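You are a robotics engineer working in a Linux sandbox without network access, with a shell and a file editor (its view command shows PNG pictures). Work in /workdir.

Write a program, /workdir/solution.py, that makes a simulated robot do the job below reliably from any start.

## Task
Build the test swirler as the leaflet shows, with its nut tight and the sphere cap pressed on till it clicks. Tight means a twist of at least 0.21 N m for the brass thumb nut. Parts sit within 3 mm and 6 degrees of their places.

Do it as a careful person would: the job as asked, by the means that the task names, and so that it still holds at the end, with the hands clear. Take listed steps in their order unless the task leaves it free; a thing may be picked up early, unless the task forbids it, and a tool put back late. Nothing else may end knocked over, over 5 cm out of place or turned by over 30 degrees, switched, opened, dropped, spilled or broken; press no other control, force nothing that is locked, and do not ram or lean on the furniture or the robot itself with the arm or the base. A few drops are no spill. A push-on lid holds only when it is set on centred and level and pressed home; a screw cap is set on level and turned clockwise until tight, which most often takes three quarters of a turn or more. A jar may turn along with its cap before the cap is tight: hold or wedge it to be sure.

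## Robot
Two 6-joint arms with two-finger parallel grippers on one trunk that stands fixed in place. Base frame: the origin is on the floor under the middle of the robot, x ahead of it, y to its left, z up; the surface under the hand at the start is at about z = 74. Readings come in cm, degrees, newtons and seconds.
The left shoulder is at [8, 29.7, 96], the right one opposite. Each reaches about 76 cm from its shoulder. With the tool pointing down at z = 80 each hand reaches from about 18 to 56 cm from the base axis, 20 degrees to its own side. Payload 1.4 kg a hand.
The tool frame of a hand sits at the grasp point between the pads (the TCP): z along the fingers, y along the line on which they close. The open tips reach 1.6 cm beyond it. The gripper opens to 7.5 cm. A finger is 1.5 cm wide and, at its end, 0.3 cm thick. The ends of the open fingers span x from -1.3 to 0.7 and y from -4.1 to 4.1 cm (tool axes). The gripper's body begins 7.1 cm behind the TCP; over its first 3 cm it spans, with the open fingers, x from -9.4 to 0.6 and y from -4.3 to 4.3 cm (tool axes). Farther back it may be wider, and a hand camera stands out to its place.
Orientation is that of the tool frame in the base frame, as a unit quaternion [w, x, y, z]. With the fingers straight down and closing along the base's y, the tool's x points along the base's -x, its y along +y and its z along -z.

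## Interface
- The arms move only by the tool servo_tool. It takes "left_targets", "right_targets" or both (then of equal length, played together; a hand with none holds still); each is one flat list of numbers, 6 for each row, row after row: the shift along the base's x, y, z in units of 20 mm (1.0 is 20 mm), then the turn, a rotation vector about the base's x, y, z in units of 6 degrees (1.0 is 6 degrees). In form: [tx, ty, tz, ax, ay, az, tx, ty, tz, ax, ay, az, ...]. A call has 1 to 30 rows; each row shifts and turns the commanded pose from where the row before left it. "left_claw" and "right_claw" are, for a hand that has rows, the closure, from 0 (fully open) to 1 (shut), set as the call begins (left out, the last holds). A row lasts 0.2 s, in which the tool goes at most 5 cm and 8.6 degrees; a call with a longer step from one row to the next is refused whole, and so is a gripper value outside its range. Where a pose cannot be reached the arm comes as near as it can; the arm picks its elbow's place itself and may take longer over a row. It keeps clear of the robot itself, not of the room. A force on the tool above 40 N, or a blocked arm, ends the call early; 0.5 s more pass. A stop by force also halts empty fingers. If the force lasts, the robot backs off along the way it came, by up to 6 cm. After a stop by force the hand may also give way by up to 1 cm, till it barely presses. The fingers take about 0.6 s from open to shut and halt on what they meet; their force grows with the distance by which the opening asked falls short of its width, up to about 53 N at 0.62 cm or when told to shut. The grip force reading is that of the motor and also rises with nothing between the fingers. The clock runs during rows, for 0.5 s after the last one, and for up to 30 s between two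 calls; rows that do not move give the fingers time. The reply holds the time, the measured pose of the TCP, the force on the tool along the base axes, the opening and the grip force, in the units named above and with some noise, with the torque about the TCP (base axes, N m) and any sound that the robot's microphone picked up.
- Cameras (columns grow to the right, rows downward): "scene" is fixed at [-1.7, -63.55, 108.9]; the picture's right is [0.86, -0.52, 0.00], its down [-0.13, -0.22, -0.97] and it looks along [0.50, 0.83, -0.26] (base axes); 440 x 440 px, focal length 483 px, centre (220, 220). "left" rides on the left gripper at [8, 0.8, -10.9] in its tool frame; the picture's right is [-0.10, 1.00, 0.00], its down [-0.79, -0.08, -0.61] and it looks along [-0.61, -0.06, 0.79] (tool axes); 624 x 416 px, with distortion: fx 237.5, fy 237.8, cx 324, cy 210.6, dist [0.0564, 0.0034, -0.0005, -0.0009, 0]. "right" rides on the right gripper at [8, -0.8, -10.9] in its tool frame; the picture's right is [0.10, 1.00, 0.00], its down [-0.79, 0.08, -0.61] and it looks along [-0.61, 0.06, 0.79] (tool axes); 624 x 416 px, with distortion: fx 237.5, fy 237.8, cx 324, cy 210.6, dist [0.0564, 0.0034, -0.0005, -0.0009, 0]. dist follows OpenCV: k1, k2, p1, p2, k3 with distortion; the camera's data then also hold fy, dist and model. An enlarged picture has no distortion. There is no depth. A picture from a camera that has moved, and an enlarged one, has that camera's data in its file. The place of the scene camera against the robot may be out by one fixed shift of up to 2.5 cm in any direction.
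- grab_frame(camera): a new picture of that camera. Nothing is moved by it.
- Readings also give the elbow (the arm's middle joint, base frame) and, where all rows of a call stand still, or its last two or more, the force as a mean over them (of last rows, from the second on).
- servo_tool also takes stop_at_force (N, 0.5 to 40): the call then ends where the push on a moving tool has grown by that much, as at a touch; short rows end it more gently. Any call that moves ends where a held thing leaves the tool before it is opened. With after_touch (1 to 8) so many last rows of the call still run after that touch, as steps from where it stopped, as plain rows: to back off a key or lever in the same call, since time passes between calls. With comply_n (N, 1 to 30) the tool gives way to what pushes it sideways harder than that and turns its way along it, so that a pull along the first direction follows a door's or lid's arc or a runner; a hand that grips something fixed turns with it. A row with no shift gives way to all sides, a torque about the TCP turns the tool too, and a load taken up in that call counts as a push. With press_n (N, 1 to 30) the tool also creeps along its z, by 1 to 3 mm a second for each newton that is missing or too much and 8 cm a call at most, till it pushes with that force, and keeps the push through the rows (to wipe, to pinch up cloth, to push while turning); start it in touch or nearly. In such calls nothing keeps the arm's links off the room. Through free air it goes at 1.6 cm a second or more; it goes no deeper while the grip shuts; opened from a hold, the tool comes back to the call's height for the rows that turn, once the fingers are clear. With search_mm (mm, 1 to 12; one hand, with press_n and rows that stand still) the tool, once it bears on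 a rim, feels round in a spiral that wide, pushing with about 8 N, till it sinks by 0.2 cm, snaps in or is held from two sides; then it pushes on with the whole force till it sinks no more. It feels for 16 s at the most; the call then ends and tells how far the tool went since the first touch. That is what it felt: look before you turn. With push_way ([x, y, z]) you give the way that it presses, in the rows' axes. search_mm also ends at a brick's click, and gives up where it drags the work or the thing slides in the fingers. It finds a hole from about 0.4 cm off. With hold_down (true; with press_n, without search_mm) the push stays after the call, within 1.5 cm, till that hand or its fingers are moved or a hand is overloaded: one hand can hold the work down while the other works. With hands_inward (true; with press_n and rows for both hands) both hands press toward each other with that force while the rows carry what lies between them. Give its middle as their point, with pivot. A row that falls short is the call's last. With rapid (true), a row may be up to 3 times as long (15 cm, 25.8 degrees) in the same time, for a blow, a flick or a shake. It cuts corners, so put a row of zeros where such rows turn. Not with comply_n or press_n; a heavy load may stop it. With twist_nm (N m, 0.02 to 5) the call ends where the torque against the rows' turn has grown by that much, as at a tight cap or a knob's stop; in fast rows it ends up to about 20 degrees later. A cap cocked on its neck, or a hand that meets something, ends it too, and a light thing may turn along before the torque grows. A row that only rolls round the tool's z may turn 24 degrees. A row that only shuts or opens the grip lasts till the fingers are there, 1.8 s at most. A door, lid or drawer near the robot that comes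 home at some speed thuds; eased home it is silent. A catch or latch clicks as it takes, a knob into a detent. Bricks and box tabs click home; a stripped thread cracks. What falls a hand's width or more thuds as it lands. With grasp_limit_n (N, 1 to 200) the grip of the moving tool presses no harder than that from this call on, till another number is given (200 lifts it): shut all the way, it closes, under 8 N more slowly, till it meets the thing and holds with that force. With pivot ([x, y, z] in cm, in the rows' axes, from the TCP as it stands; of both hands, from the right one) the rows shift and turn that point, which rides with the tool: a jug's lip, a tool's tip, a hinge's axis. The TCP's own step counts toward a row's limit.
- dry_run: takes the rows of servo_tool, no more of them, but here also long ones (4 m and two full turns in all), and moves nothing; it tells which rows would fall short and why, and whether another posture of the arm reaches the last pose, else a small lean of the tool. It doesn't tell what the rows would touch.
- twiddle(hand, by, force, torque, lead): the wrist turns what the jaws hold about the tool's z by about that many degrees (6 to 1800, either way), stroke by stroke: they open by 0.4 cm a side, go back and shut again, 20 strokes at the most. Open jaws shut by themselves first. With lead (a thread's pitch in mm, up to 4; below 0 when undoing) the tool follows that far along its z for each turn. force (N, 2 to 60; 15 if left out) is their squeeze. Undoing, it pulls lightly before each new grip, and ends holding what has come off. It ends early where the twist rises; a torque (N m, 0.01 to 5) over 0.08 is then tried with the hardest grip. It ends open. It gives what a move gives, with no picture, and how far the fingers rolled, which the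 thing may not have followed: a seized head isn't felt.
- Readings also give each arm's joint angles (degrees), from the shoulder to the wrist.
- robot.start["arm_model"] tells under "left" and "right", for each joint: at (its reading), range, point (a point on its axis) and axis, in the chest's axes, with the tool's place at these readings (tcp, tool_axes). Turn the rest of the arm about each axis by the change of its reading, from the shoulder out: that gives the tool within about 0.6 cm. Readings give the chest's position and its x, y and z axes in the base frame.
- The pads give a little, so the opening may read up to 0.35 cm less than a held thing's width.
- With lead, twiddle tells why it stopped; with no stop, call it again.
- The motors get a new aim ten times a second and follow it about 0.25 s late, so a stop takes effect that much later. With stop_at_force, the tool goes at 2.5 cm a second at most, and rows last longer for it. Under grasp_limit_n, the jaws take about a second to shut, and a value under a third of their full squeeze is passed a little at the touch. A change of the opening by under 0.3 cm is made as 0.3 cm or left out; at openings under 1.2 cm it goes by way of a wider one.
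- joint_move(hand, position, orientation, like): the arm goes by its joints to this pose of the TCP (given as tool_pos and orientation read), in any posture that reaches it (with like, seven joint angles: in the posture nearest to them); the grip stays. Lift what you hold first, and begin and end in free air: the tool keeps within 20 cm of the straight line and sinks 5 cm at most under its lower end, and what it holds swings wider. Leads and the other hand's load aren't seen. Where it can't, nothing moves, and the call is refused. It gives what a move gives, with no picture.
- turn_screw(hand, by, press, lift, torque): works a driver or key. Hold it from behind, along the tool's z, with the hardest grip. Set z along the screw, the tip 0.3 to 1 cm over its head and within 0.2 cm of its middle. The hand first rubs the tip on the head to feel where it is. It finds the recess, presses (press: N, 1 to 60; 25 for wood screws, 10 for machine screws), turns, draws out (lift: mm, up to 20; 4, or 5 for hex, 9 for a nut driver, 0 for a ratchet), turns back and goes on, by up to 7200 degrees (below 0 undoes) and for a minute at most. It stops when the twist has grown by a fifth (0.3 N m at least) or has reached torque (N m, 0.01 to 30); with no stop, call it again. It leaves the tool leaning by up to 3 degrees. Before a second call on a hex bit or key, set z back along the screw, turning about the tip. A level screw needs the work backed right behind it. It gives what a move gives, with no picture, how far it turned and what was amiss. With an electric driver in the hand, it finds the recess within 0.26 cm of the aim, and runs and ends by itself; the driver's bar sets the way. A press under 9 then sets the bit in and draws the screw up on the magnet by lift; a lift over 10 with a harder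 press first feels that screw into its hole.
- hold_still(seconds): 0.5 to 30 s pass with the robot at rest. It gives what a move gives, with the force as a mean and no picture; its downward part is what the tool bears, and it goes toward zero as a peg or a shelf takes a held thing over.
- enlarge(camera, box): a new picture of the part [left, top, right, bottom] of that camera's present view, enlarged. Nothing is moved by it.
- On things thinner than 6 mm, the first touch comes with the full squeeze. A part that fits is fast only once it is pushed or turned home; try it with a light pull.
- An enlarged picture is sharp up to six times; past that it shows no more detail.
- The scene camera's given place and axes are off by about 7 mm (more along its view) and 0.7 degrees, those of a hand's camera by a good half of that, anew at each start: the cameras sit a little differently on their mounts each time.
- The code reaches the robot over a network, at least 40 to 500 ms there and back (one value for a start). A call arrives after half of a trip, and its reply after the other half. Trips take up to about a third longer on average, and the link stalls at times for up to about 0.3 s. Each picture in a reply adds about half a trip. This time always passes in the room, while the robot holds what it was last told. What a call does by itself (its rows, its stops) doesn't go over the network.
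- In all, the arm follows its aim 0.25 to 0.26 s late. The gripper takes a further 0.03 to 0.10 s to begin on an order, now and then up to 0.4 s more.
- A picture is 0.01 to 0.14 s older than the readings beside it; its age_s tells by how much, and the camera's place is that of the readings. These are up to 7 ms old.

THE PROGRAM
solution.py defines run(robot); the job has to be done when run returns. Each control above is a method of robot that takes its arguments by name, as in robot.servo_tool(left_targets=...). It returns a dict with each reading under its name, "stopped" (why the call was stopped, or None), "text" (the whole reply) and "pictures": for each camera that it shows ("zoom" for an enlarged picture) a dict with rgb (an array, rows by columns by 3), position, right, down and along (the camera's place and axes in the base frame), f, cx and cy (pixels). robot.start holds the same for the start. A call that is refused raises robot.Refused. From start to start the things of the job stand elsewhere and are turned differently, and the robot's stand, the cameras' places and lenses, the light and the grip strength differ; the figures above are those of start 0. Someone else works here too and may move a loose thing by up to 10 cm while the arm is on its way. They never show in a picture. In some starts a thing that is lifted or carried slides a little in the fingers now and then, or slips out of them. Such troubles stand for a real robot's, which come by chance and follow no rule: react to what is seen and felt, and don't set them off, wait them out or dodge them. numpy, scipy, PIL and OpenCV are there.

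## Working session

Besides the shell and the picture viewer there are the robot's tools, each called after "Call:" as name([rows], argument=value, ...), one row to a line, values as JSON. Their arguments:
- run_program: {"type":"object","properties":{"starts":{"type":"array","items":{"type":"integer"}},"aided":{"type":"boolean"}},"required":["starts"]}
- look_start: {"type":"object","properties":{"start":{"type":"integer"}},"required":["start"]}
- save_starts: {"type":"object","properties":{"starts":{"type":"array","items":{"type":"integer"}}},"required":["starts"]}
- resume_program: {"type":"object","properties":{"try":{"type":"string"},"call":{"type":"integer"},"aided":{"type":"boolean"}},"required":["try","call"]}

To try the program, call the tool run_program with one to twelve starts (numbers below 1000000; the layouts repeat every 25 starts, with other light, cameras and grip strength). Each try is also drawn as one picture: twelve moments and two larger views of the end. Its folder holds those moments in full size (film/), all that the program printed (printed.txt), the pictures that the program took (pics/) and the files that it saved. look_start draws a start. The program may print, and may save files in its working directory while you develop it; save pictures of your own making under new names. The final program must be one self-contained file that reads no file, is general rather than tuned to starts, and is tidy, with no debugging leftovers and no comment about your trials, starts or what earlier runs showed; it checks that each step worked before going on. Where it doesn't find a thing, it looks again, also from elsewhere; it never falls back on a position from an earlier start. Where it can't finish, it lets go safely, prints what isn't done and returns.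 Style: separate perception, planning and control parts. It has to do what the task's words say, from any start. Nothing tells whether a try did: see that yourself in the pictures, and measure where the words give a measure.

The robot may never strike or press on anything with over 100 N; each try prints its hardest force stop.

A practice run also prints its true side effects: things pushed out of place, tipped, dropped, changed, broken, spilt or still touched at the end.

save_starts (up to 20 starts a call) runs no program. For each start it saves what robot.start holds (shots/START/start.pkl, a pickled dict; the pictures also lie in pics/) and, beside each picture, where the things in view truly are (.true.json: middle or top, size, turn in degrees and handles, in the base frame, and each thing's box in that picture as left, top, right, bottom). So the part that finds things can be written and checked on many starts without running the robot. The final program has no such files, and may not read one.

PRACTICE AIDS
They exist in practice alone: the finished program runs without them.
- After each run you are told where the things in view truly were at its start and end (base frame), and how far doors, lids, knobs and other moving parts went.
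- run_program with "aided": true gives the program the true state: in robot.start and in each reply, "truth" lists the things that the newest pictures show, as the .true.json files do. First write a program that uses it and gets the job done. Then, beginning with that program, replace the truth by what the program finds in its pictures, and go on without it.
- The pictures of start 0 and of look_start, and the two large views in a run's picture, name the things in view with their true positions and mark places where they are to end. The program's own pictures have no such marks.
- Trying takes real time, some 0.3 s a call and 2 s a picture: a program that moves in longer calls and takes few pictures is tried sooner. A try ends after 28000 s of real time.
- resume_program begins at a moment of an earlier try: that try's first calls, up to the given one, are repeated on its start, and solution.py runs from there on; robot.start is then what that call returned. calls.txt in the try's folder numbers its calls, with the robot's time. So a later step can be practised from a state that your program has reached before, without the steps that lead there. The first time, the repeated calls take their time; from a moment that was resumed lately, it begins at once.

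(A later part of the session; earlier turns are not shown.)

View /tmp/a.png

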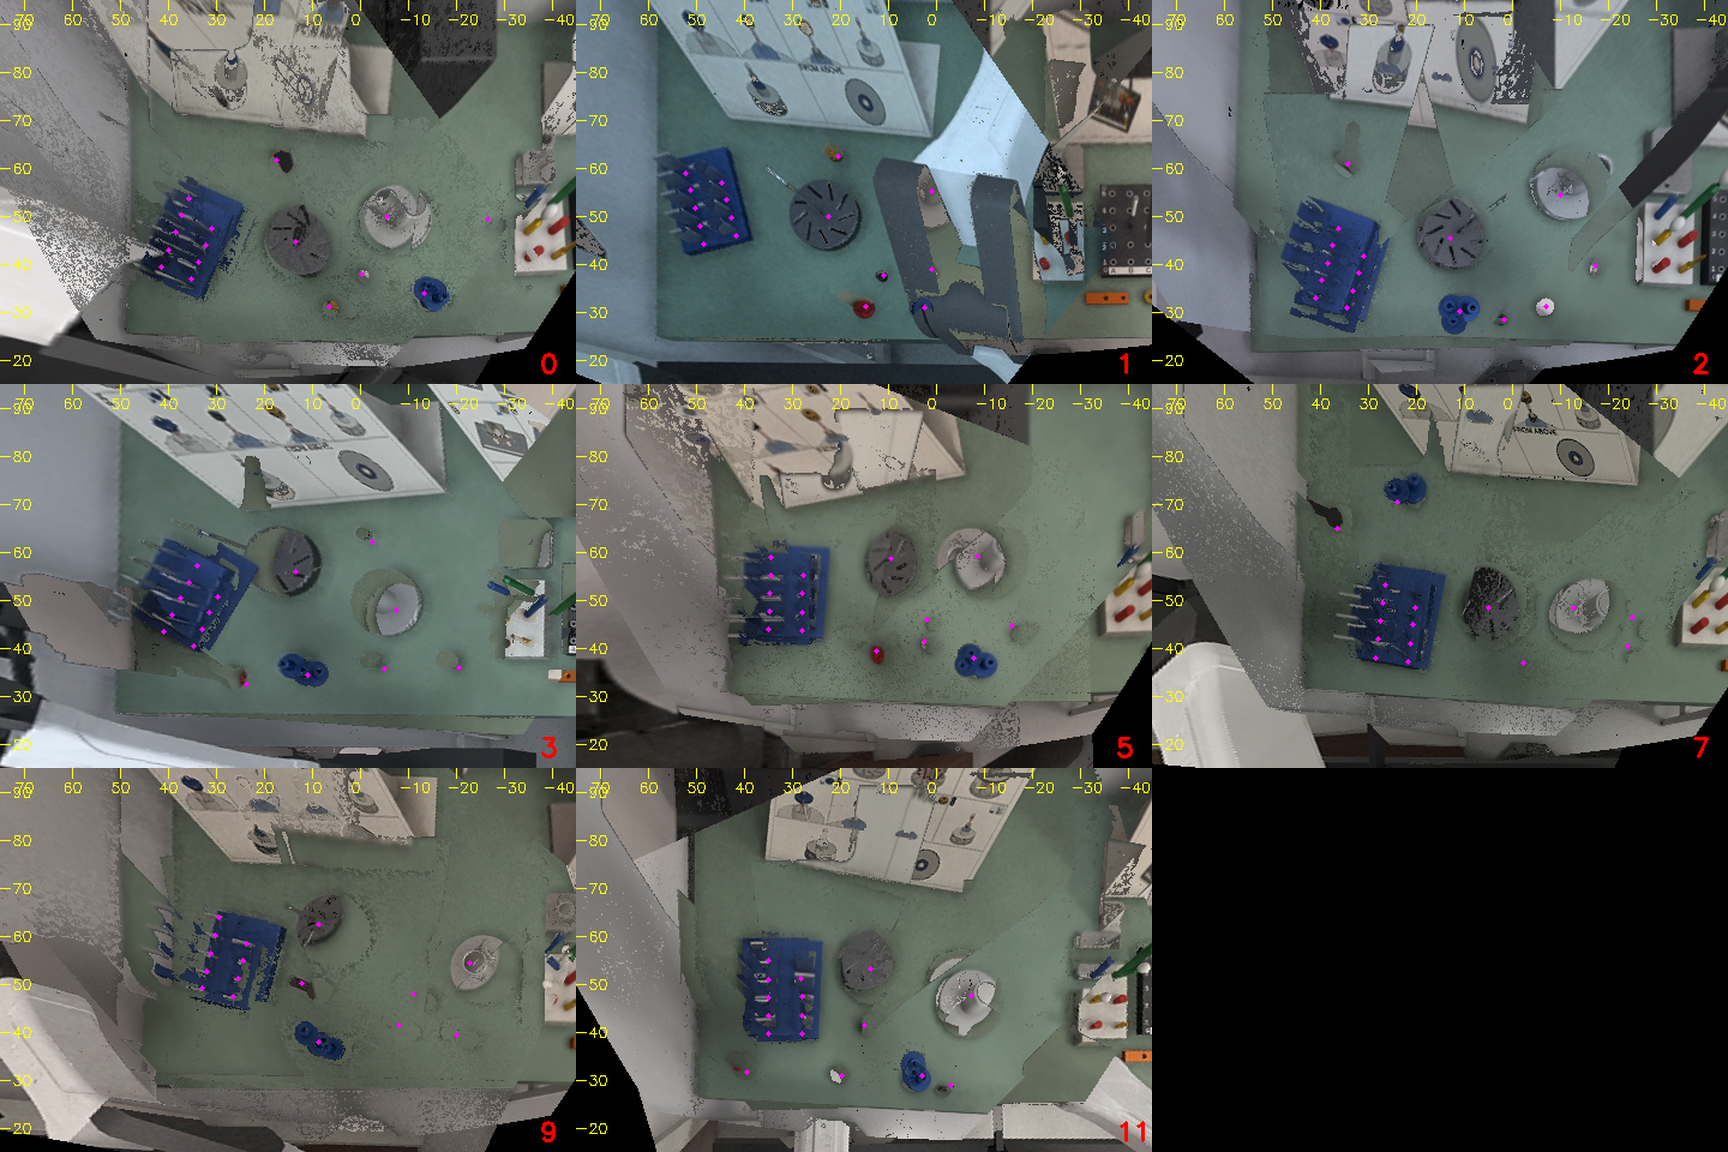

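```bash
cd /workdir; ls; ls src dev runs; wc -l src/* dev/*.py
```

```text
dev
pics
runs
shots
solution.py
src
start0
dev:
__pycache__
base.py
base2.py
build.sh
calib.pkl
e1.py
lib.py
mont.py
vis.py
vis0.py

runs:
002_start0
003_start0
004_start0
005_start0
006_start0
006_start2
006_start8

src:
a_geom.py
b_kin.py
c_shapes.py
e_fit.py
   85 src/a_geom.py
   83 src/b_kin.py
  181 src/c_shapes.py
  157 src/e_fit.py
   45 dev/base.py
   39 dev/base2.py
   18 dev/e1.py
  506 dev/lib.py
   14 dev/mont.py
   42 dev/vis.py
   82 dev/vis0.py
 1252 total
```

```bash
cd /workdir; cat src/a_geom.py src/b_kin.py
```

```text
"""Builds the test swirler with two arms and their hand cameras.

Lengths are in cm and angles in degrees. A pose is a 4 x 4 matrix; a step is a
6-vector, a shift followed by a rotation vector.

Parts of this file: geometry, the robot's build, the kit's shapes, perception,
planning, control, and the job itself.
"""
import itertools

import cv2
import numpy as np
from scipy.optimize import least_squares
from scipy.ndimage import gaussian_filter1d
from scipy.spatial import ConvexHull
from scipy.spatial.transform import Rotation

# =============================================================================
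# Geometry
# =============================================================================

inv = np.linalg.inv
norm = np.linalg.norm
UP = np.array([0.0, 0.0, 1.0])


def pose(rotation=None, place=(0, 0, 0)):
    T = np.eye(4)
    T[:3, 3] = place
    if rotation is not None:
        T[:3, :3] = rotation
    return T


def shift(x=0.0, y=0.0, z=0.0):
    return pose(None, (x, y, z))


def turn(x=0.0, y=0.0, z=0.0):
    return pose(cv2.Rodrigues(np.radians([x, y, z], dtype=float))[0])


def from_step(step):
    return shift(*step[:3]) @ turn(*step[3:6])


def to_step(T):
    return np.r_[T[:3, 3], Rotation.from_matrix(T[:3, :3]).as_rotvec(degrees=True)]


def apply(T, points):
    return np.asarray(points, float) @ T[:3, :3].T + T[:3, 3]


def unit(v):
    return v / (norm(v, axis=-1, keepdims=True) + 1e-12)


def wrap(angle, period=360.0):
    return (angle + period / 2) % period - period / 2


def heading(v):
    return np.degrees(np.arctan2(v[1], v[0]))


def lean(T):
    """Angle between a pose's z axis and the vertical."""
    return np.degrees(np.arccos(np.clip(T[2, 2], -1, 1)))


def difference(A, B):
    """Shift and turn, in the base axes, that take pose A to pose B."""
    return np.r_[B[:3, 3] - A[:3, 3], to_step(B @ inv(A))[3:]]


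def moved(T, step):
    """Pose T shifted and turned about its own origin, in the base axes."""
    return pose(turn(*step[3:6])[:3, :3] @ T[:3, :3], T[:3, 3] + step[:3])


def between(A, B, share):
    return moved(A, difference(A, B) * share)


# =============================================================================
# The robot's build
# =============================================================================

HANDS = ('left', 'right')
POINTING_DOWN = pose(np.diag([-1.0, 1.0, -1.0]))


class Chain:
    """Forward and inverse kinematics of one arm, from the model that the robot gives."""

    def __init__(self, model, chest):
        real = [i for i, axis in enumerate(model['axis']) if norm(axis) > 0.5]
        self.at = np.array(model['at'])[real]
        self.limits = np.array(model['range'])[real]
        self.points = np.array(model['point'])[real] + chest
        self.axes = unit(np.array(model['axis'])[real])
        u, _, v = np.linalg.svd(np.array(model['tool_axes']).T)
        self.tool = pose(u @ v, np.array(model['tcp']) + chest)
        base, shoulder, elbow, bend, side, roll = self.points
        wrist = roll + self.axes[5] * np.dot(side - roll, self.axes[5])
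        self.base = base[:2]
        self.wrist = apply(inv(self.tool), wrist)
        self.shoulder = np.array([norm((shoulder - base)[:2]), shoulder[2]])
        self.links = norm(elbow - shoulder), norm(bend - elbow), norm(wrist - bend)
        across = np.cross(UP, unit((wrist - base) * [1, 1, 0]))
        natural = [UP, across, across, across,
                   np.cross(unit(wrist - bend), across), self.tool[:3, 2]]
        self.signs = np.sign([np.dot(a, b) for a, b in zip(self.axes, natural)])
        self.zero = self.at - self.signs * self._angles(self.tool[None])[0]

    def _angles(self, tools):
        """Joint angles in a plain geometric convention; NaN beyond reach."""
        x, z = tools[:, :3, 0], tools[:, :3, 2]
        wrist = tools[:, :3, :3] @ self.wrist + tools[:, :3, 3]
        flat = wrist[:, :2] - self.base
        swing = np.arctan2(flat[:, 1], flat[:, 0])
        out = np.stack([np.cos(swing), np.sin(swing), 0 * swing], 1)
        across = np.cross(UP, out)
        sideways = np.arcsin(np.clip((z * across).sum(1), -1, 1))
        pitch = np.arctan2((z * out).sum(1), z[:, 2]) % (2 * np.pi)
        upper, fore, last = self.links
        r = norm(flat, axis=1) - self.shoulder[0] - last * np.sin(pitch)
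        h = wrist[:, 2] - self.shoulder[1] - last * np.cos(pitch)
        cosine = (r * r + h * h - upper ** 2 - fore ** 2) / (2 * upper * fore)
        elbow = np.arccos(np.where(abs(cosine) <= 1, cosine, np.nan))
        shoulder = np.arctan2(r, h) - np.arctan2(fore * np.sin(elbow), upper + fore * np.cos(elbow))
        rest = out * np.cos(pitch)[:, None] - UP * np.sin(pitch)[:, None]
        roll = np.arctan2((np.cross(rest, x) * z).sum(1), (rest * x).sum(1))
        return np.degrees(np.stack(
            [swing, shoulder, elbow, pitch - shoulder - elbow, sideways, roll], 1))

    def joints(self, tools):
        """Joint readings for one tool pose or a stack of them."""
        tools = np.asarray(tools)
        q = self.zero + self.signs * self._angles(tools.reshape(-1, 4, 4))
        return q.reshape(tools.shape[:-2] + (6,))

    def margin(self, q):
        """Degrees left to the nearest joint stop or to a stretched elbow."""
        room = np.minimum(q - self.limits[:, 0], self.limits[:, 1] - q).min(-1)
        bent = (q[..., 2] - self.zero[2]) * self.signs[2] - 20
        return np.nan_to_num(np.minimum(room, bent), nan=-90.0)

    def frames(self, q):
        """How each link has moved from the model's posture."""
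        T, frames = np.eye(4), []
        for point, axis, angle in zip(self.points, self.axes, q - self.at):
            R = turn(*(axis * angle))[:3, :3]
            T = T @ pose(R, point - R @ point)
            frames.append(T)
        return frames

    def forward(self, q):
        return self.frames(q)[-1] @ self.tool

    def skeleton(self, q):
        """A point on each joint's axis, and the axes, in the base frame."""
        frames = self.frames(q)
        return (np.array([apply(T, p) for T, p in zip(frames, self.points)]),
                np.array([T[:3, :3] @ a for T, a in zip(frames, self.axes)]))
```

```bash
cd /workdir; cat src/c_shapes.py src/e_fit.py
```

```text
# =============================================================================
# Shapes: each tells its visible edges, what it hides, and how far points are from it
# =============================================================================

def segment(a, b, spacing):
    """Sample points along a straight edge, each with its direction."""
    a, b = np.asarray(a, float), np.asarray(b, float)
    count = max(1, int(norm(b - a) / spacing))
    share = (np.arange(count)[:, None] + 0.5) / count
    return np.hstack([a + share * (b - a), np.tile(unit(b - a), (count, 1))])


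def ring(radius, height, spacing):
    a = np.linspace(0, 2 * np.pi, max(12, int(2 * np.pi * radius / spacing)), endpoint=False)
    c, s = np.cos(a), np.sin(a)
    return np.stack([radius * c, radius * s, height + 0 * a, -s, c, 0 * a], 1)


def placed(T, samples):
    return np.hstack([apply(T, samples[:, :3]), samples[:, 3:] @ T[:3, :3].T])


class Turned:
    """A solid of revolution about z; its outline (radius, height) runs anticlockwise."""

    CELL, BORDER = 0.02, 3.0
    ALONG_RAY = np.r_[np.geomspace(0.06, 1, 10), np.arange(1.25, 18, 0.25)]

    def __init__(self, outline, unmarked=()):
        self.outline = np.array(outline, float)
        self.rims = [p for i, p in enumerate(self.outline) if p[0] > 0 and i not in unmarked]
        self.radius, self.height = self.outline.max(0)
        size = np.array([self.radius + self.BORDER, self.height + 2 * self.BORDER]) / self.CELL
        solid = np.zeros(size[::-1].astype(int), np.uint8)
        corners = (self.outline + [0, self.BORDER]) / self.CELL
        cv2.fillPoly(solid, [np.round(corners).astype(np.int32)], 1)
        self.field = self.CELL * (cv2.distanceTransform(1 - solid, cv2.DIST_L2, 5)
                                  - cv2.distanceTransform(solid, cv2.DIST_L2, 5))

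    def distance(self, points):
        rows, columns = self.field.shape
        r = np.hypot(points[..., 0], points[..., 1]) / self.CELL
        z = (points[..., 2] + self.BORDER) / self.CELL
        return self.field[np.clip(z + 0.5, 0, rows - 1).astype(int),
                          np.clip(r + 0.5, 0, columns - 1).astype(int)]

    def hides(self, eye, points):
        reach = np.minimum(self.ALONG_RAY, norm(eye - points, axis=1)[:, None])
        rays = points[:, None] + reach[..., None] * unit(eye - points)[:, None]
        return (self.distance(rays) < -1.5 * self.CELL).any(1)

    def edges(self, eye, spacing):
        found = [ring(r, z, spacing) for r, z in self.rims]
        away, towards = np.hypot(eye[0], eye[1]), np.arctan2(eye[1], eye[0])
        for (r0, z0), (r1, z1) in zip(self.outline, self.outline[1:]):
            if z1 - z0 < 0.25:
                continue
            cosine = (r0 + (r1 - r0) * (eye[2] - z0) / (z1 - z0)) / max(away, 1e-6)
            if abs(cosine) < 1:
                for a in towards + np.arccos(cosine) * np.array([-1, 1]):
                    c, s = np.cos(a), np.sin(a)
                    found.append(segment([r0 * c, r0 * s, z0], [r1 * c, r1 * s, z1], spacing))
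        found = np.vstack(found)
        return found[~self.hides(eye, found[:, :3])]

    def surface(self):
        """Points spread over the outside, for clearance checks."""
        return np.vstack([ring(r, z, 1.2)[:, :3]
                          for a, b in zip(self.outline, self.outline[1:]) if b[1] > a[1]
                          for r, z in np.linspace(a, b, 1 + int(norm(b - a) / 1.2))])


class Hull:
    """The convex hull of some corners."""

    def __init__(self, corners):
        self.corners = np.array(corners, float)
        hull = ConvexHull(self.corners)
        self.planes = hull.equations
        self.creases = [(sorted(set(hull.simplices[i]) & set(hull.simplices[j])), [i, j])
                        for i, others in enumerate(hull.neighbors) for j in others
                        if i < j and self.planes[i, :3] @ self.planes[j, :3] < 0.99]
        self.faces = np.unique(self.planes.round(5), axis=0)

    def distance(self, points):
        return (points @ self.faces[:, :3].T + self.faces[:, 3]).max(-1)

    def hides(self, eye, points):
        start = points @ self.faces[:, :3].T + self.faces[:, 3] + 0.02
        rate = (eye - points) @ self.faces[:, :3].T + 1e-9
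        enter = np.where(rate < 0, -start / rate, 0).max(1)
        leave = np.where(rate > 0, -start / rate, 1).min(1)
        return np.maximum(enter, 0) < np.minimum(leave, 1)

    def edges(self, eye, spacing):
        facing = self.planes[:, :3] @ eye + self.planes[:, 3] > 0
        return np.vstack([segment(*self.corners[ends], spacing) for ends, faces in self.creases
                          if facing[faces].any() and norm(np.subtract(*self.corners[ends])) > 0.2])

    def surface(self):
        return np.vstack([self.corners] + [segment(*self.corners[ends], 1.0)[:, :3]
                                           for ends, _ in self.creases])


def box(xs, ys, zs):
    return Hull(list(itertools.product(xs, ys, zs)))


def bevelled_box(length, width, height, bevel):
    half = np.array([length, width, height]) / 2
    return Hull([(half - bevel * (1 - keep)) * signs + [0, 0, half[2]]
                 for keep in np.eye(3) for signs in itertools.product((-1, 1), repeat=3)])


class Group:
    """Several shapes that keep their places against each other."""

    def __init__(self, members):
        self.members = [(shape, T, inv(T)) for shape, T in members]

    def distance(self, points):
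        return np.min([s.distance(apply(back, points)) for s, _, back in self.members], 0)

    def hides(self, eye, points):
        hidden = np.zeros(len(points), bool)
        for shape, _, back in self.members:
            hidden |= shape.hides(apply(back, eye), apply(back, points))
        return hidden

    def edges(self, eye, spacing):
        found = np.vstack([placed(T, s.edges(apply(back, eye), spacing))
                           for s, T, back in self.members])
        return found[~self.hides(eye, found[:, :3])]

    def surface(self):
        return np.vstack([apply(T, s.surface()) for s, T, _ in self.members])


class Slots:
    """The mouths of chamfered slots, given by their poses in the face that holds them."""

    def __init__(self, poses, length, width, bevel):
        self.poses, self.half, self.bevel = poses, np.array([length, width]) / 2, bevel

    def distance(self, points):
        return np.full(points.shape[:-1], np.inf)

    def hides(self, eye, points):
        return np.zeros(len(points), bool)

    def edges(self, eye, spacing):
        found = []
        for T in self.poses:
            seen_from = apply(inv(T), eye)
            for axis, sign in itertools.product((0, 1), (-1, 1)):
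                out, along = np.eye(3)[axis] * sign, np.eye(3)[1 - axis] * self.half[1 - axis]
                lips = [out * (self.half[axis] + self.bevel)]
                if (seen_from - lips[0]) @ (UP - out) > 0:
                    lips.append(out * self.half[axis] - UP * self.bevel)
                found += [placed(T, segment(p - along, p + along, spacing)) for p in lips]
        return np.vstack(found)

    def surface(self):
        return np.zeros((0, 3))


class Drilled(Group):
    """A body with slots; the edges down in the slots lie inside the plain body."""

    def __init__(self, body, slots):
        super().__init__([(body, np.eye(4))])
        self.body, self.slots = body, slots

    def hides(self, eye, points):
        return self.body.hides(eye, points + unit(eye - points) * 0.3)

    def edges(self, eye, spacing):
        mouths = self.slots.edges(eye, spacing)
        return np.vstack([self.body.edges(eye, spacing), mouths[~self.hides(eye, mouths[:, :3])]])


# =============================================================================
# Perception: pictures, and fitting a known shape to their edges
# =============================================================================

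class Picture:
    """One picture with its lens and the pose that its camera is believed to have."""

    def __init__(self, data, camera):
        self.rgb, self.camera = data['rgb'], camera
        self.size = np.array(self.rgb.shape[1::-1])
        self.focal = np.array([data['f'], data.get('fy', data['f'])])
        self.centre = np.array([data['cx'], data['cy']]) - 0.5
        self.dist = np.array(data.get('dist', np.zeros(5)), float)
        tone = cv2.GaussianBlur(np.log(self.rgb.astype(np.float32) + 20), (0, 0), 0.7)
        self.slopes = [cv2.Sobel(tone, cv2.CV_32F, *d, scale=1 / 8) for d in ((1, 0), (0, 1))]
        self.noise = max(float(np.median(np.sqrt((self.slopes[0] ** 2).mean(2)))), 1e-3)

    def pixels(self, points):
        """Where points of the base frame show."""
        p = apply(inv(self.camera), points)
        depth = np.maximum(p[..., 2], 0.1)
        x, y = p[..., 0] / depth, p[..., 1] / depth
        k1, k2, p1, p2, k3 = self.dist
        r2 = x * x + y * y
        grow = 1 + r2 * (k1 + r2 * (k2 + r2 * k3))
        return self.centre + self.focal * np.stack(
            [x * grow + 2 * p1 * x * y + p2 * (r2 + 2 * x * x),
             y * grow + p1 * (r2 + 2 * y * y) + 2 * p2 * x * y], -1)

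    def shows(self, pixels, border=4):
        return ((pixels > border) & (pixels < self.size - 1 - border)).all(-1)

    def scale(self, point):
        """Pixels per cm at a point."""
        return self.focal[0] / max(apply(inv(self.camera), point)[2], 3.0)

    def edges_across(self, pixels, normals, offsets):
        """Strength (0 to 1) and exact offset of the edges met along each normal."""
        along = normals[:, ::-1] * [1, -1]
        slope = 0
        for side in (-3, -1.5, 0, 1.5, 3):
            spots = pixels[:, None] + side * along[:, None] + offsets[:, None] * normals[:, None]
            for k in (0, 1):
                taken = cv2.remap(self.slopes[k], spots.astype(np.float32), None, cv2.INTER_CUBIC)
                slope = slope + taken * normals[:, k, None, None] / 5
        slope = np.sqrt((slope ** 2).mean(2))
        before, after = np.roll(slope, 1, 1), np.roll(slope, -1, 1)
        peak = (slope > before) & (slope >= after) & (slope > 1.5 * self.noise)
        peak[:, [0, -1]] = False
        bend = np.where(peak, before - 2 * slope + after, -1)
        exact = offsets + (offsets[1] - offsets[0]) * (before - after) / (2 * bend)
        return peak * slope ** 2 / (slope ** 2 + (3.5 * self.noise) ** 2), exact

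    def best_shift(self, pixels, normals, reach):
        """The shift in the picture, up to reach, that lays most samples on like-running edges."""
        gx, gy = self.slopes
        xx, xy, yy = (gx * gx).mean(2), (gx * gy).mean(2), (gy * gy).mean(2)
        runs = np.dstack([xx - yy, 2 * xy]) / (xx + yy + (5 * self.noise) ** 2)[..., None]
        runs = cv2.GaussianBlur(runs, (0, 0), 2.0)
        few = slice(None, None, 1 + len(pixels) // 400)
        nx, ny = normals[few].T
        steps = np.arange(-reach, reach + 1, 2.0 + reach // 60)
        shifts = np.array(list(itertools.product(steps, steps)))
        spots = (shifts[:, None] + pixels[few]).astype(np.float32)
        score = (cv2.remap(runs, spots, None, cv2.INTER_NEAREST)
                 * np.stack([nx * nx - ny * ny, 2 * nx * ny], 1)).sum((1, 2))
        return shifts[np.argmax(score * (1 - 0.15 * (shifts ** 2).sum(1) / reach ** 2))]


class Fit:
    """A shape's pose as fitted to pictures, and the share of its edges that were found."""

    GRID = 0.25

    def __init__(self, pictures, shape, guess, doubt, covers=None):
        """doubt: how far off the guess may be along and about its own axes (one sigma)."""
        self.pictures, self.shape, self.guess, self.covers = pictures, shape, guess, covers
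        self.doubt = np.maximum(np.array(doubt, float), 1e-3)
        self.step, self.support, self.count = np.zeros(6), 0.0, 0
        self.information = np.zeros((6, 6))
        self.random = np.random.default_rng(0)
        loose = max(p.scale(guess[:3, 3]) for p in pictures) * self.doubt[:3].max()
        if loose > 3 and len(pictures) == 1:
            self._jump(min(2.5 * loose, 90))
        for width, tries in ((4, 1), (2.5, 12), (1.3, 40), (0.8, 60), (0.7, 1)):
            if width <= max(2.5, loose):
                self._settle(width, tries)

    @property
    def pose(self):
        return self.guess @ from_step(self.step)

    def _samples(self, picture):
        """Visible edge samples: their pixels, normals, and pixel motion per unit of step."""
        T = self.pose
        eye = picture.camera[:3, 3]
        local = self.shape.edges(apply(inv(T), eye), 5 / picture.scale(T[:3, 3]))
        samples = placed(T, local)
        pixels = picture.pixels(samples[:, :3])
        keep = picture.shows(pixels)
        if self.covers is not None and keep.any():
            keep[keep] = ~self.covers.hides(eye, samples[keep, :3])
        local, samples, pixels = local[keep], samples[keep], pixels[keep]
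        along = unit(picture.pixels(samples[:, :3] + 0.01 * samples[:, 3:]) - pixels)
        motion = [picture.pixels(apply(self.guess @ from_step(self.step + d), local[:, :3])) - pixels
                  for d in 1e-3 * np.eye(6)]
        return pixels, along[:, ::-1] * [1, -1], np.stack(motion, -1) / 1e-3

    def _jump(self, reach):
        picture = self.pictures[0]
        pixels, normals, motion = self._samples(picture)
        if len(pixels) >= 10:
            wanted = np.tile(picture.best_shift(pixels, normals, reach), len(pixels))
            J = motion.reshape(-1, 6)
            noise = len(pixels) * 1.0
            self.step += np.linalg.solve(J.T @ J / noise + np.diag(self.doubt ** -2),
                                         J.T @ wanted / noise)

    def _settle(self, width, tries):
        """Pulls the samples to the edges within about width pixels, from several beginnings."""
        reach = np.ceil(3 * width + (6 if tries > 1 else 1))
        offsets = np.arange(-reach, reach + 0.01, self.GRID)
        found = []
        for picture in self.pictures:
            pixels, normals, motion = self._samples(picture)
            if len(pixels):
                found.append((np.einsum('nk,nkj->nj', normals, motion),
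                              *picture.edges_across(pixels, normals, offsets)))
        if sum(len(f[0]) for f in found) < 10:
            self.support, self.count = 0.0, 0
            return
        J, strength, exact = (np.vstack(column) for column in zip(*found))
        sigma = width / self.GRID
        near, pull = (gaussian_filter1d(a, sigma, axis=1, mode='constant') * sigma * 2.507
                      for a in (strength, strength * exact))
        pull /= near + 1e-9
        rows, variance = np.arange(len(J)), 6 * width ** 2
        prior = np.diag(self.doubt ** -2)

        def columns(steps):
            return np.clip(np.round((steps @ J.T + reach) / self.GRID), 0, len(offsets) - 1).astype(int)

        scatter = np.linalg.cholesky(inv(6 * J.T @ J / len(J) / 2.5 ** 2 + prior))
        steps = self.random.normal(size=(tries, 6)) @ scatter.T
        steps[0] = 0
        for _ in range(10):
            at = columns(steps)
            weight = near[rows, at] / (near[rows, at] + 0.25) / variance
            stiffness = (weight[:, None] * J.T) @ J
            push = (weight * pull[rows, at]) @ J - prior @ self.step
            steps = np.linalg.solve(stiffness + prior, push[..., None])[..., 0]
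        hits = np.minimum(near[rows, columns(steps)], 1)
        best = np.argmax(hits.sum(1) - 3 * (((self.step + steps) / self.doubt) ** 2).sum(1))
        self.step = self.step + steps[best]
        self.information, self.support, self.count = stiffness[best], hits[best].mean(), len(J)
```

```bash
cd /workdir; cat dev/base.py dev/base2.py dev/vis.py dev/mont.py dev/build.sh; cat /tmp/tau.py; cat /tmp/lay.py
```

```text
import numpy as np, pickle, time
from scipy.spatial.transform import Rotation as Rot
def quatR(q): return Rot.from_quat([q[1],q[2],q[3],q[0]]).as_matrix()
def Rz(d): return Rot.from_euler('z',d,degrees=True).as_matrix()
def Ry(d): return Rot.from_euler('y',d,degrees=True).as_matrix()
def Rx(d): return Rot.from_euler('x',d,degrees=True).as_matrix()
DOWN=np.diag([-1.,1,-1])
class Dev:
    def __init__(s,robot):
        s.robot=robot; s.last=robot.start; s.log=[]
        s.cmd={h:s.pose(h) for h in('left','right')}
        s.rec('start',{},robot.start)
    def rec(s,name,kw,r):
        s.log.append(dict(name=name,kw=kw,r=r,cmd={h:(p.copy(),R.copy()) for h,(p,R) in s.cmd.items()}))
    def pose(s,h): return np.array(s.last[h+'_tool_pos']),quatR(s.last[h+'_orientation'])
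    def call(s,name,**kw):
        t=time.time(); r=getattr(s.robot,name)(**kw)
        if 'left_tool_pos' in r: s.last=r
        r['wall']=time.time()-t
        s.rec(name,kw,r); return r
    def move(s,h,p,R=None,step=3.,rstep=8.,still=0,claw=None,**kw):
        p0,R0=s.cmd[h]; R=R0 if R is None else R; p=np.array(p,float)
        rv=Rot.from_matrix(R@R0.T).as_rotvec(degrees=True)
        n=max(1,int(np.ceil(max(np.linalg.norm(p-p0)/step,np.linalg.norm(rv)/rstep))))
        rows=[list((p-p0)/n/2)+list(rv/n/6)]*n+[[0]*6]*still
        s.cmd[h]=(p,R)
        if claw is not None: kw[h+'_claw']=claw
        for i in range(0,len(rows),30):
            r=s.call('servo_tool',**{h+'_targets':[float(x) for row in rows[i:i+30] for x in row]},**kw)
        return r
    def err(s,h):
        p,R=s.pose(h); pc,Rc=s.cmd[h]
        return np.round(p-pc,2),np.round(Rot.from_matrix(R@Rc.T).as_rotvec(degrees=True),2)
    def save(s,fn='log.pkl'): pickle.dump(s.log,open(fn,'wb'))
def proj(pic,P):
    P=np.atleast_2d(P)-np.array(pic['position']); z=P@np.array(pic['along'])
    x=P@np.array(pic['right'])/z; y=P@np.array(pic['down'])/z
    if pic.get('dist') is not None:
        k1,k2,p1,p2,k3=pic['dist']; r2=x*x+y*y; s=1+k1*r2+k2*r2*r2+k3*r2**3
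        x,y=x*s+2*p1*x*y+p2*(r2+2*x*x),y*s+p1*(r2+2*y*y)+2*p2*x*y
    return np.stack([pic['f']*x+pic['cx'],pic.get('fy',pic['f'])*y+pic['cy']],1)
def zoom_at(d,h,pic,P,mag):
    u,v=proj(pic,P)[0]; H,W=pic['rgb'].shape[:2]; w=W/mag; hh=H/mag
    l=min(max(u-w/2,0),W-w); t=min(max(v-hh/2,0),H-hh)
    return d.call('enlarge',camera=h,box=[int(l),int(t),int(l+w),int(t+hh)])
from base import Dev, quatR, proj, zoom_at
from lib import *
class Dev2(Dev):
    def __init__(s,robot):
        super().__init__(robot); st=robot.start
        s.ch={h:Chain(st['arm_model'][h],np.array(st['chest position'])) for h in HANDS}
    def T(s,h): p,R=s.pose(h); return pose(R,p)
    def aim(s,h): p,R=s.cmd[h]; return pose(R,p)
    def ok(s,h,T): return s.ch[h].margin(s.ch[h].joints(T))>3
    def path(s,h,Ts,still=1,claw=None,**kw):
        A=s.aim(h); rows=[]
        for T in Ts: rows.append(difference(A,T)/[2,2,2,6,6,6]); A=T
        rows+=[np.zeros(6)]*still; s.cmd[h]=(A[:3,3].copy(),A[:3,:3].copy())
        if claw is not None: kw[h+'_claw']=claw
        for i in range(0,len(rows),30): r=s.call('servo_tool',**{h+'_targets':[float(x) for x in np.ravel(rows[i:i+30])]},**kw)
        if r['stopped'] or 'short' in r['text']:
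            print('stop',r['stopped'],[l for l in r['text'].split('\n') if 'short' in l]); s.cmd[h]=s.pose(h)
        return r
    def jgo(s,h,T,**kw):
        c=s.ch[h]; q0=c.joints(s.aim(h)); q1=c.joints(T); n=1
        while True:
            Ts=[c.forward(q0+(q1-q0)*k/n) for k in range(n+1)]
            D=np.array([difference(a,b) for a,b in zip(Ts,Ts[1:])])
            if norm(D[:,:3],axis=1).max()<3.5 and norm(D[:,3:],axis=1).max()<8: break
            n+=1
        return s.path(h,Ts[1:-1]+[T],**kw)
    def lgo(s,h,T,step=3,**kw):
        A=s.aim(h); d=difference(A,T); n=max(1,int(np.ceil(max(norm(d[:3])/step,norm(d[3:])/8))))
        return s.path(h,[between(A,T,k/n) for k in range(1,n+1)],**kw)
    def truth(s,n):
        return [t for t in s.log[-1]['r']['truth'] if n in t['name']]
    def zoom(s,h,P,mag):
        pic=dict(s.robot.start['pictures'][h])
        if h!='scene':
            C0=pose(np.stack([pic['right'],pic['down'],pic['along']],1),pic['position']); st=s.robot.start
            C=s.T(h)@inv(pose(quatR(st[h+'_orientation']),st[h+'_tool_pos']))@C0
            pic.update(right=C[:3,0],down=C[:3,1],along=C[:3,2],position=C[:3,3])
        return zoom_at(s,h,pic,P,mag)
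def tool(p,yaw=0,tilt=0,side=0): return shift(*p)@turn(z=yaw)@turn(x=side)@turn(y=-tilt)@POINTING_DOWN
import glob, pickle
from lib import *
from base import quatR
from mont import mont
np.set_printoptions(precision=3,suppress=True,linewidth=170)
def cam_of(d):
    u,_,v=np.linalg.svd(np.stack([d['right'],d['down'],d['along']],1)); return pose(u@v,d['position'])
def load(run,start='*'):
    log=pickle.load(open(glob.glob(f'/workdir/runs/{run:03d}_start{start}/log.pkl')[0],'rb')); out=[]; last=None
    for i,l in enumerate(log):
        if 'left_tool_pos' in l['r']: last=l['r']
        for k,p in l['r'].get('pictures',{}).items():
            P=Picture(p,cam_of(p)); P.kind=k; P.cam=l['kw'].get('camera',k); P.read=last; P.truth=l['r'].get('truth'); P.start=log[0]['r']; P.i=i; P.log=log; out.append(P)
    return out
def draw(pic,shape,T,covers=None,scale=1.5,gain=1.5,im=None,col=(0,255,0)):
    if im is None: im=cv2.resize(np.clip(pic.rgb*gain,0,255).astype(np.uint8),None,fx=scale,fy=scale,interpolation=cv2.INTER_CUBIC)
    eye=pic.camera[:3,3]; s=placed(T,shape.edges(apply(inv(T),eye),6/pic.scale(T[:3,3])))
    if covers is not None: s=s[~covers.hides(eye,s[:,:3])]
    for u,v in pic.pixels(s[:,:3]):
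        if abs(u)<5000 and abs(v)<5000: cv2.circle(im,(int((u+.5)*scale*16-8),int((v+.5)*scale*16-8)),10,col,-1,cv2.LINE_AA,4)
    return im
def mkplate(rc=4.7,ang=30,L=3.66,W=.56,c=.1,H=1.4,top=13.55,rimc=.04,rodc=.1,R=7.0):
    body=Turned([(0,0),(R,0),(R,H-rimc),(R-rimc,H),(.4,H),(.4,top-rodc),(.4-rodc,top),(0,top)],unmarked=(4,))
    return Drilled(body,Slots([turn(z=40*k)@shift(rc,0,H)@turn(z=ang) for k in range(9)],L,W,c))
def score(pic,shape,T,covers=None,width=.8):
    f=Fit.__new__(Fit); f.shape=shape; f.guess=T; f.step=np.zeros(6); f.covers=covers
    px,n,_=f._samples(pic); o=np.arange(-3,3.01,.25); s,e=pic.edges_across(px,n,o)
    return (s*np.exp(-.5*(e/width)**2)).max(1).mean()
def refine(make,g,steps,items,rounds=3,doubt=(.05,.05,.05,.3,.3,.3)):
    """items: list of [pics, pose, covers]"""
    for r in range(rounds):
        sh=make(**g)
        for it in items: it[1]=Fit(it[0],sh,it[1],it[3] if len(it)>3 else doubt,it[2]).pose
        for k,d in steps.items():
            ks=np.arange(-3,4); sc=[]
            for j in ks:
                sh=make(**{**g,k:g[k]+j*d}); sc.append(np.mean([score(p,sh,it[1],it[2]) for it in items for p in it[0]]))
            sc=np.array(sc); i=int(np.argmax(sc)); o=0
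            if 0<i<6: o=.5*(sc[i-1]-sc[i+1])/(sc[i-1]-2*sc[i]+sc[i+1])
            g[k]=round(float(g[k]+(ks[i]+o)*d),3)
        print(g,round(sc.max(),3),flush=True)
    return g
import sys
from PIL import Image, ImageDraw
def mont(files,cols=2,scale=1.0,out='/tmp/a.png',label=True):
    ims=[Image.open(f).convert('RGB') if isinstance(f,str) else Image.fromarray(f) for f in files]
    ims=[i.resize((int(i.width*scale),int(i.height*scale)),Image.LANCZOS) for i in ims]
    w=max(i.width for i in ims); h=max(i.height for i in ims)
    rows=(len(ims)+cols-1)//cols
    m=Image.new('RGB',(w*min(cols,len(ims)),h*rows))
    for k,i in enumerate(ims):
        if label and isinstance(files[k],str): ImageDraw.Draw(i).text((3,3),files[k].split('/')[-1],fill=(255,255,0))
        m.paste(i,(w*(k%cols),h*(k//cols)))
    m.save(out)
if __name__=='__main__':
    mont(sys.argv[3:],int(sys.argv[1]),float(sys.argv[2]))
#!/bin/bash
cd /workdir; cat src/[a-z]_*.py > dev/lib.py
def tau(ch,q):
    P,A=ch.skeleton(q); T=ch.forward(q)
    masses=[((P[1]+P[2])/2,1.4,1),((P[2]+P[3])/2,1.0,2),((P[3]+P[4])/2,.45,3),(apply(T,[-4.4,0,-16]),.4,4),(apply(T,[-4.4,0,-8]),.7,5)]
    t=np.zeros(6)
    for c,m,k in masses:
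        for j in range(k+1): t[j]+=np.dot(np.cross(c-P[j],[0,0,-9.81*m]),A[j])/100
    return t
import json,glob,pickle,sys
import numpy as np
for s in map(int,sys.argv[1:]):
    th={}
    for c in ('scene','left','right'):
        for t in json.load(open(f'shots/{s}/pics/000_{c}.true.json'))['things']:
            th[(t['name'],tuple(t['centre']))]=t
    st=pickle.load(open(f'shots/{s}/start.pkl','rb'))
    print('start',s,'L',st['left_tool_pos'],'R',st['right_tool_pos'],'chest',st['chest position'],'scene',np.round(st['pictures']['scene']['position'],1))
    v=[t for t in th.values() if t['name']=='swirler vane']
    if v: print('   vanes',len(v),np.mean([t['centre'] for t in v],0).round(1),v[0]['size'],set(t['yaw'] for t in v),v[0]['foot_top_z'])
    print('   '+'; '.join(f"{t['name'].split()[-1]} {t['centre']} {t['size']} y{t['yaw']:.0f} t{t['tilt']}" for t in sorted(th.values(),key=lambda t:t['name']) if t['name']!='swirler vane'))
```

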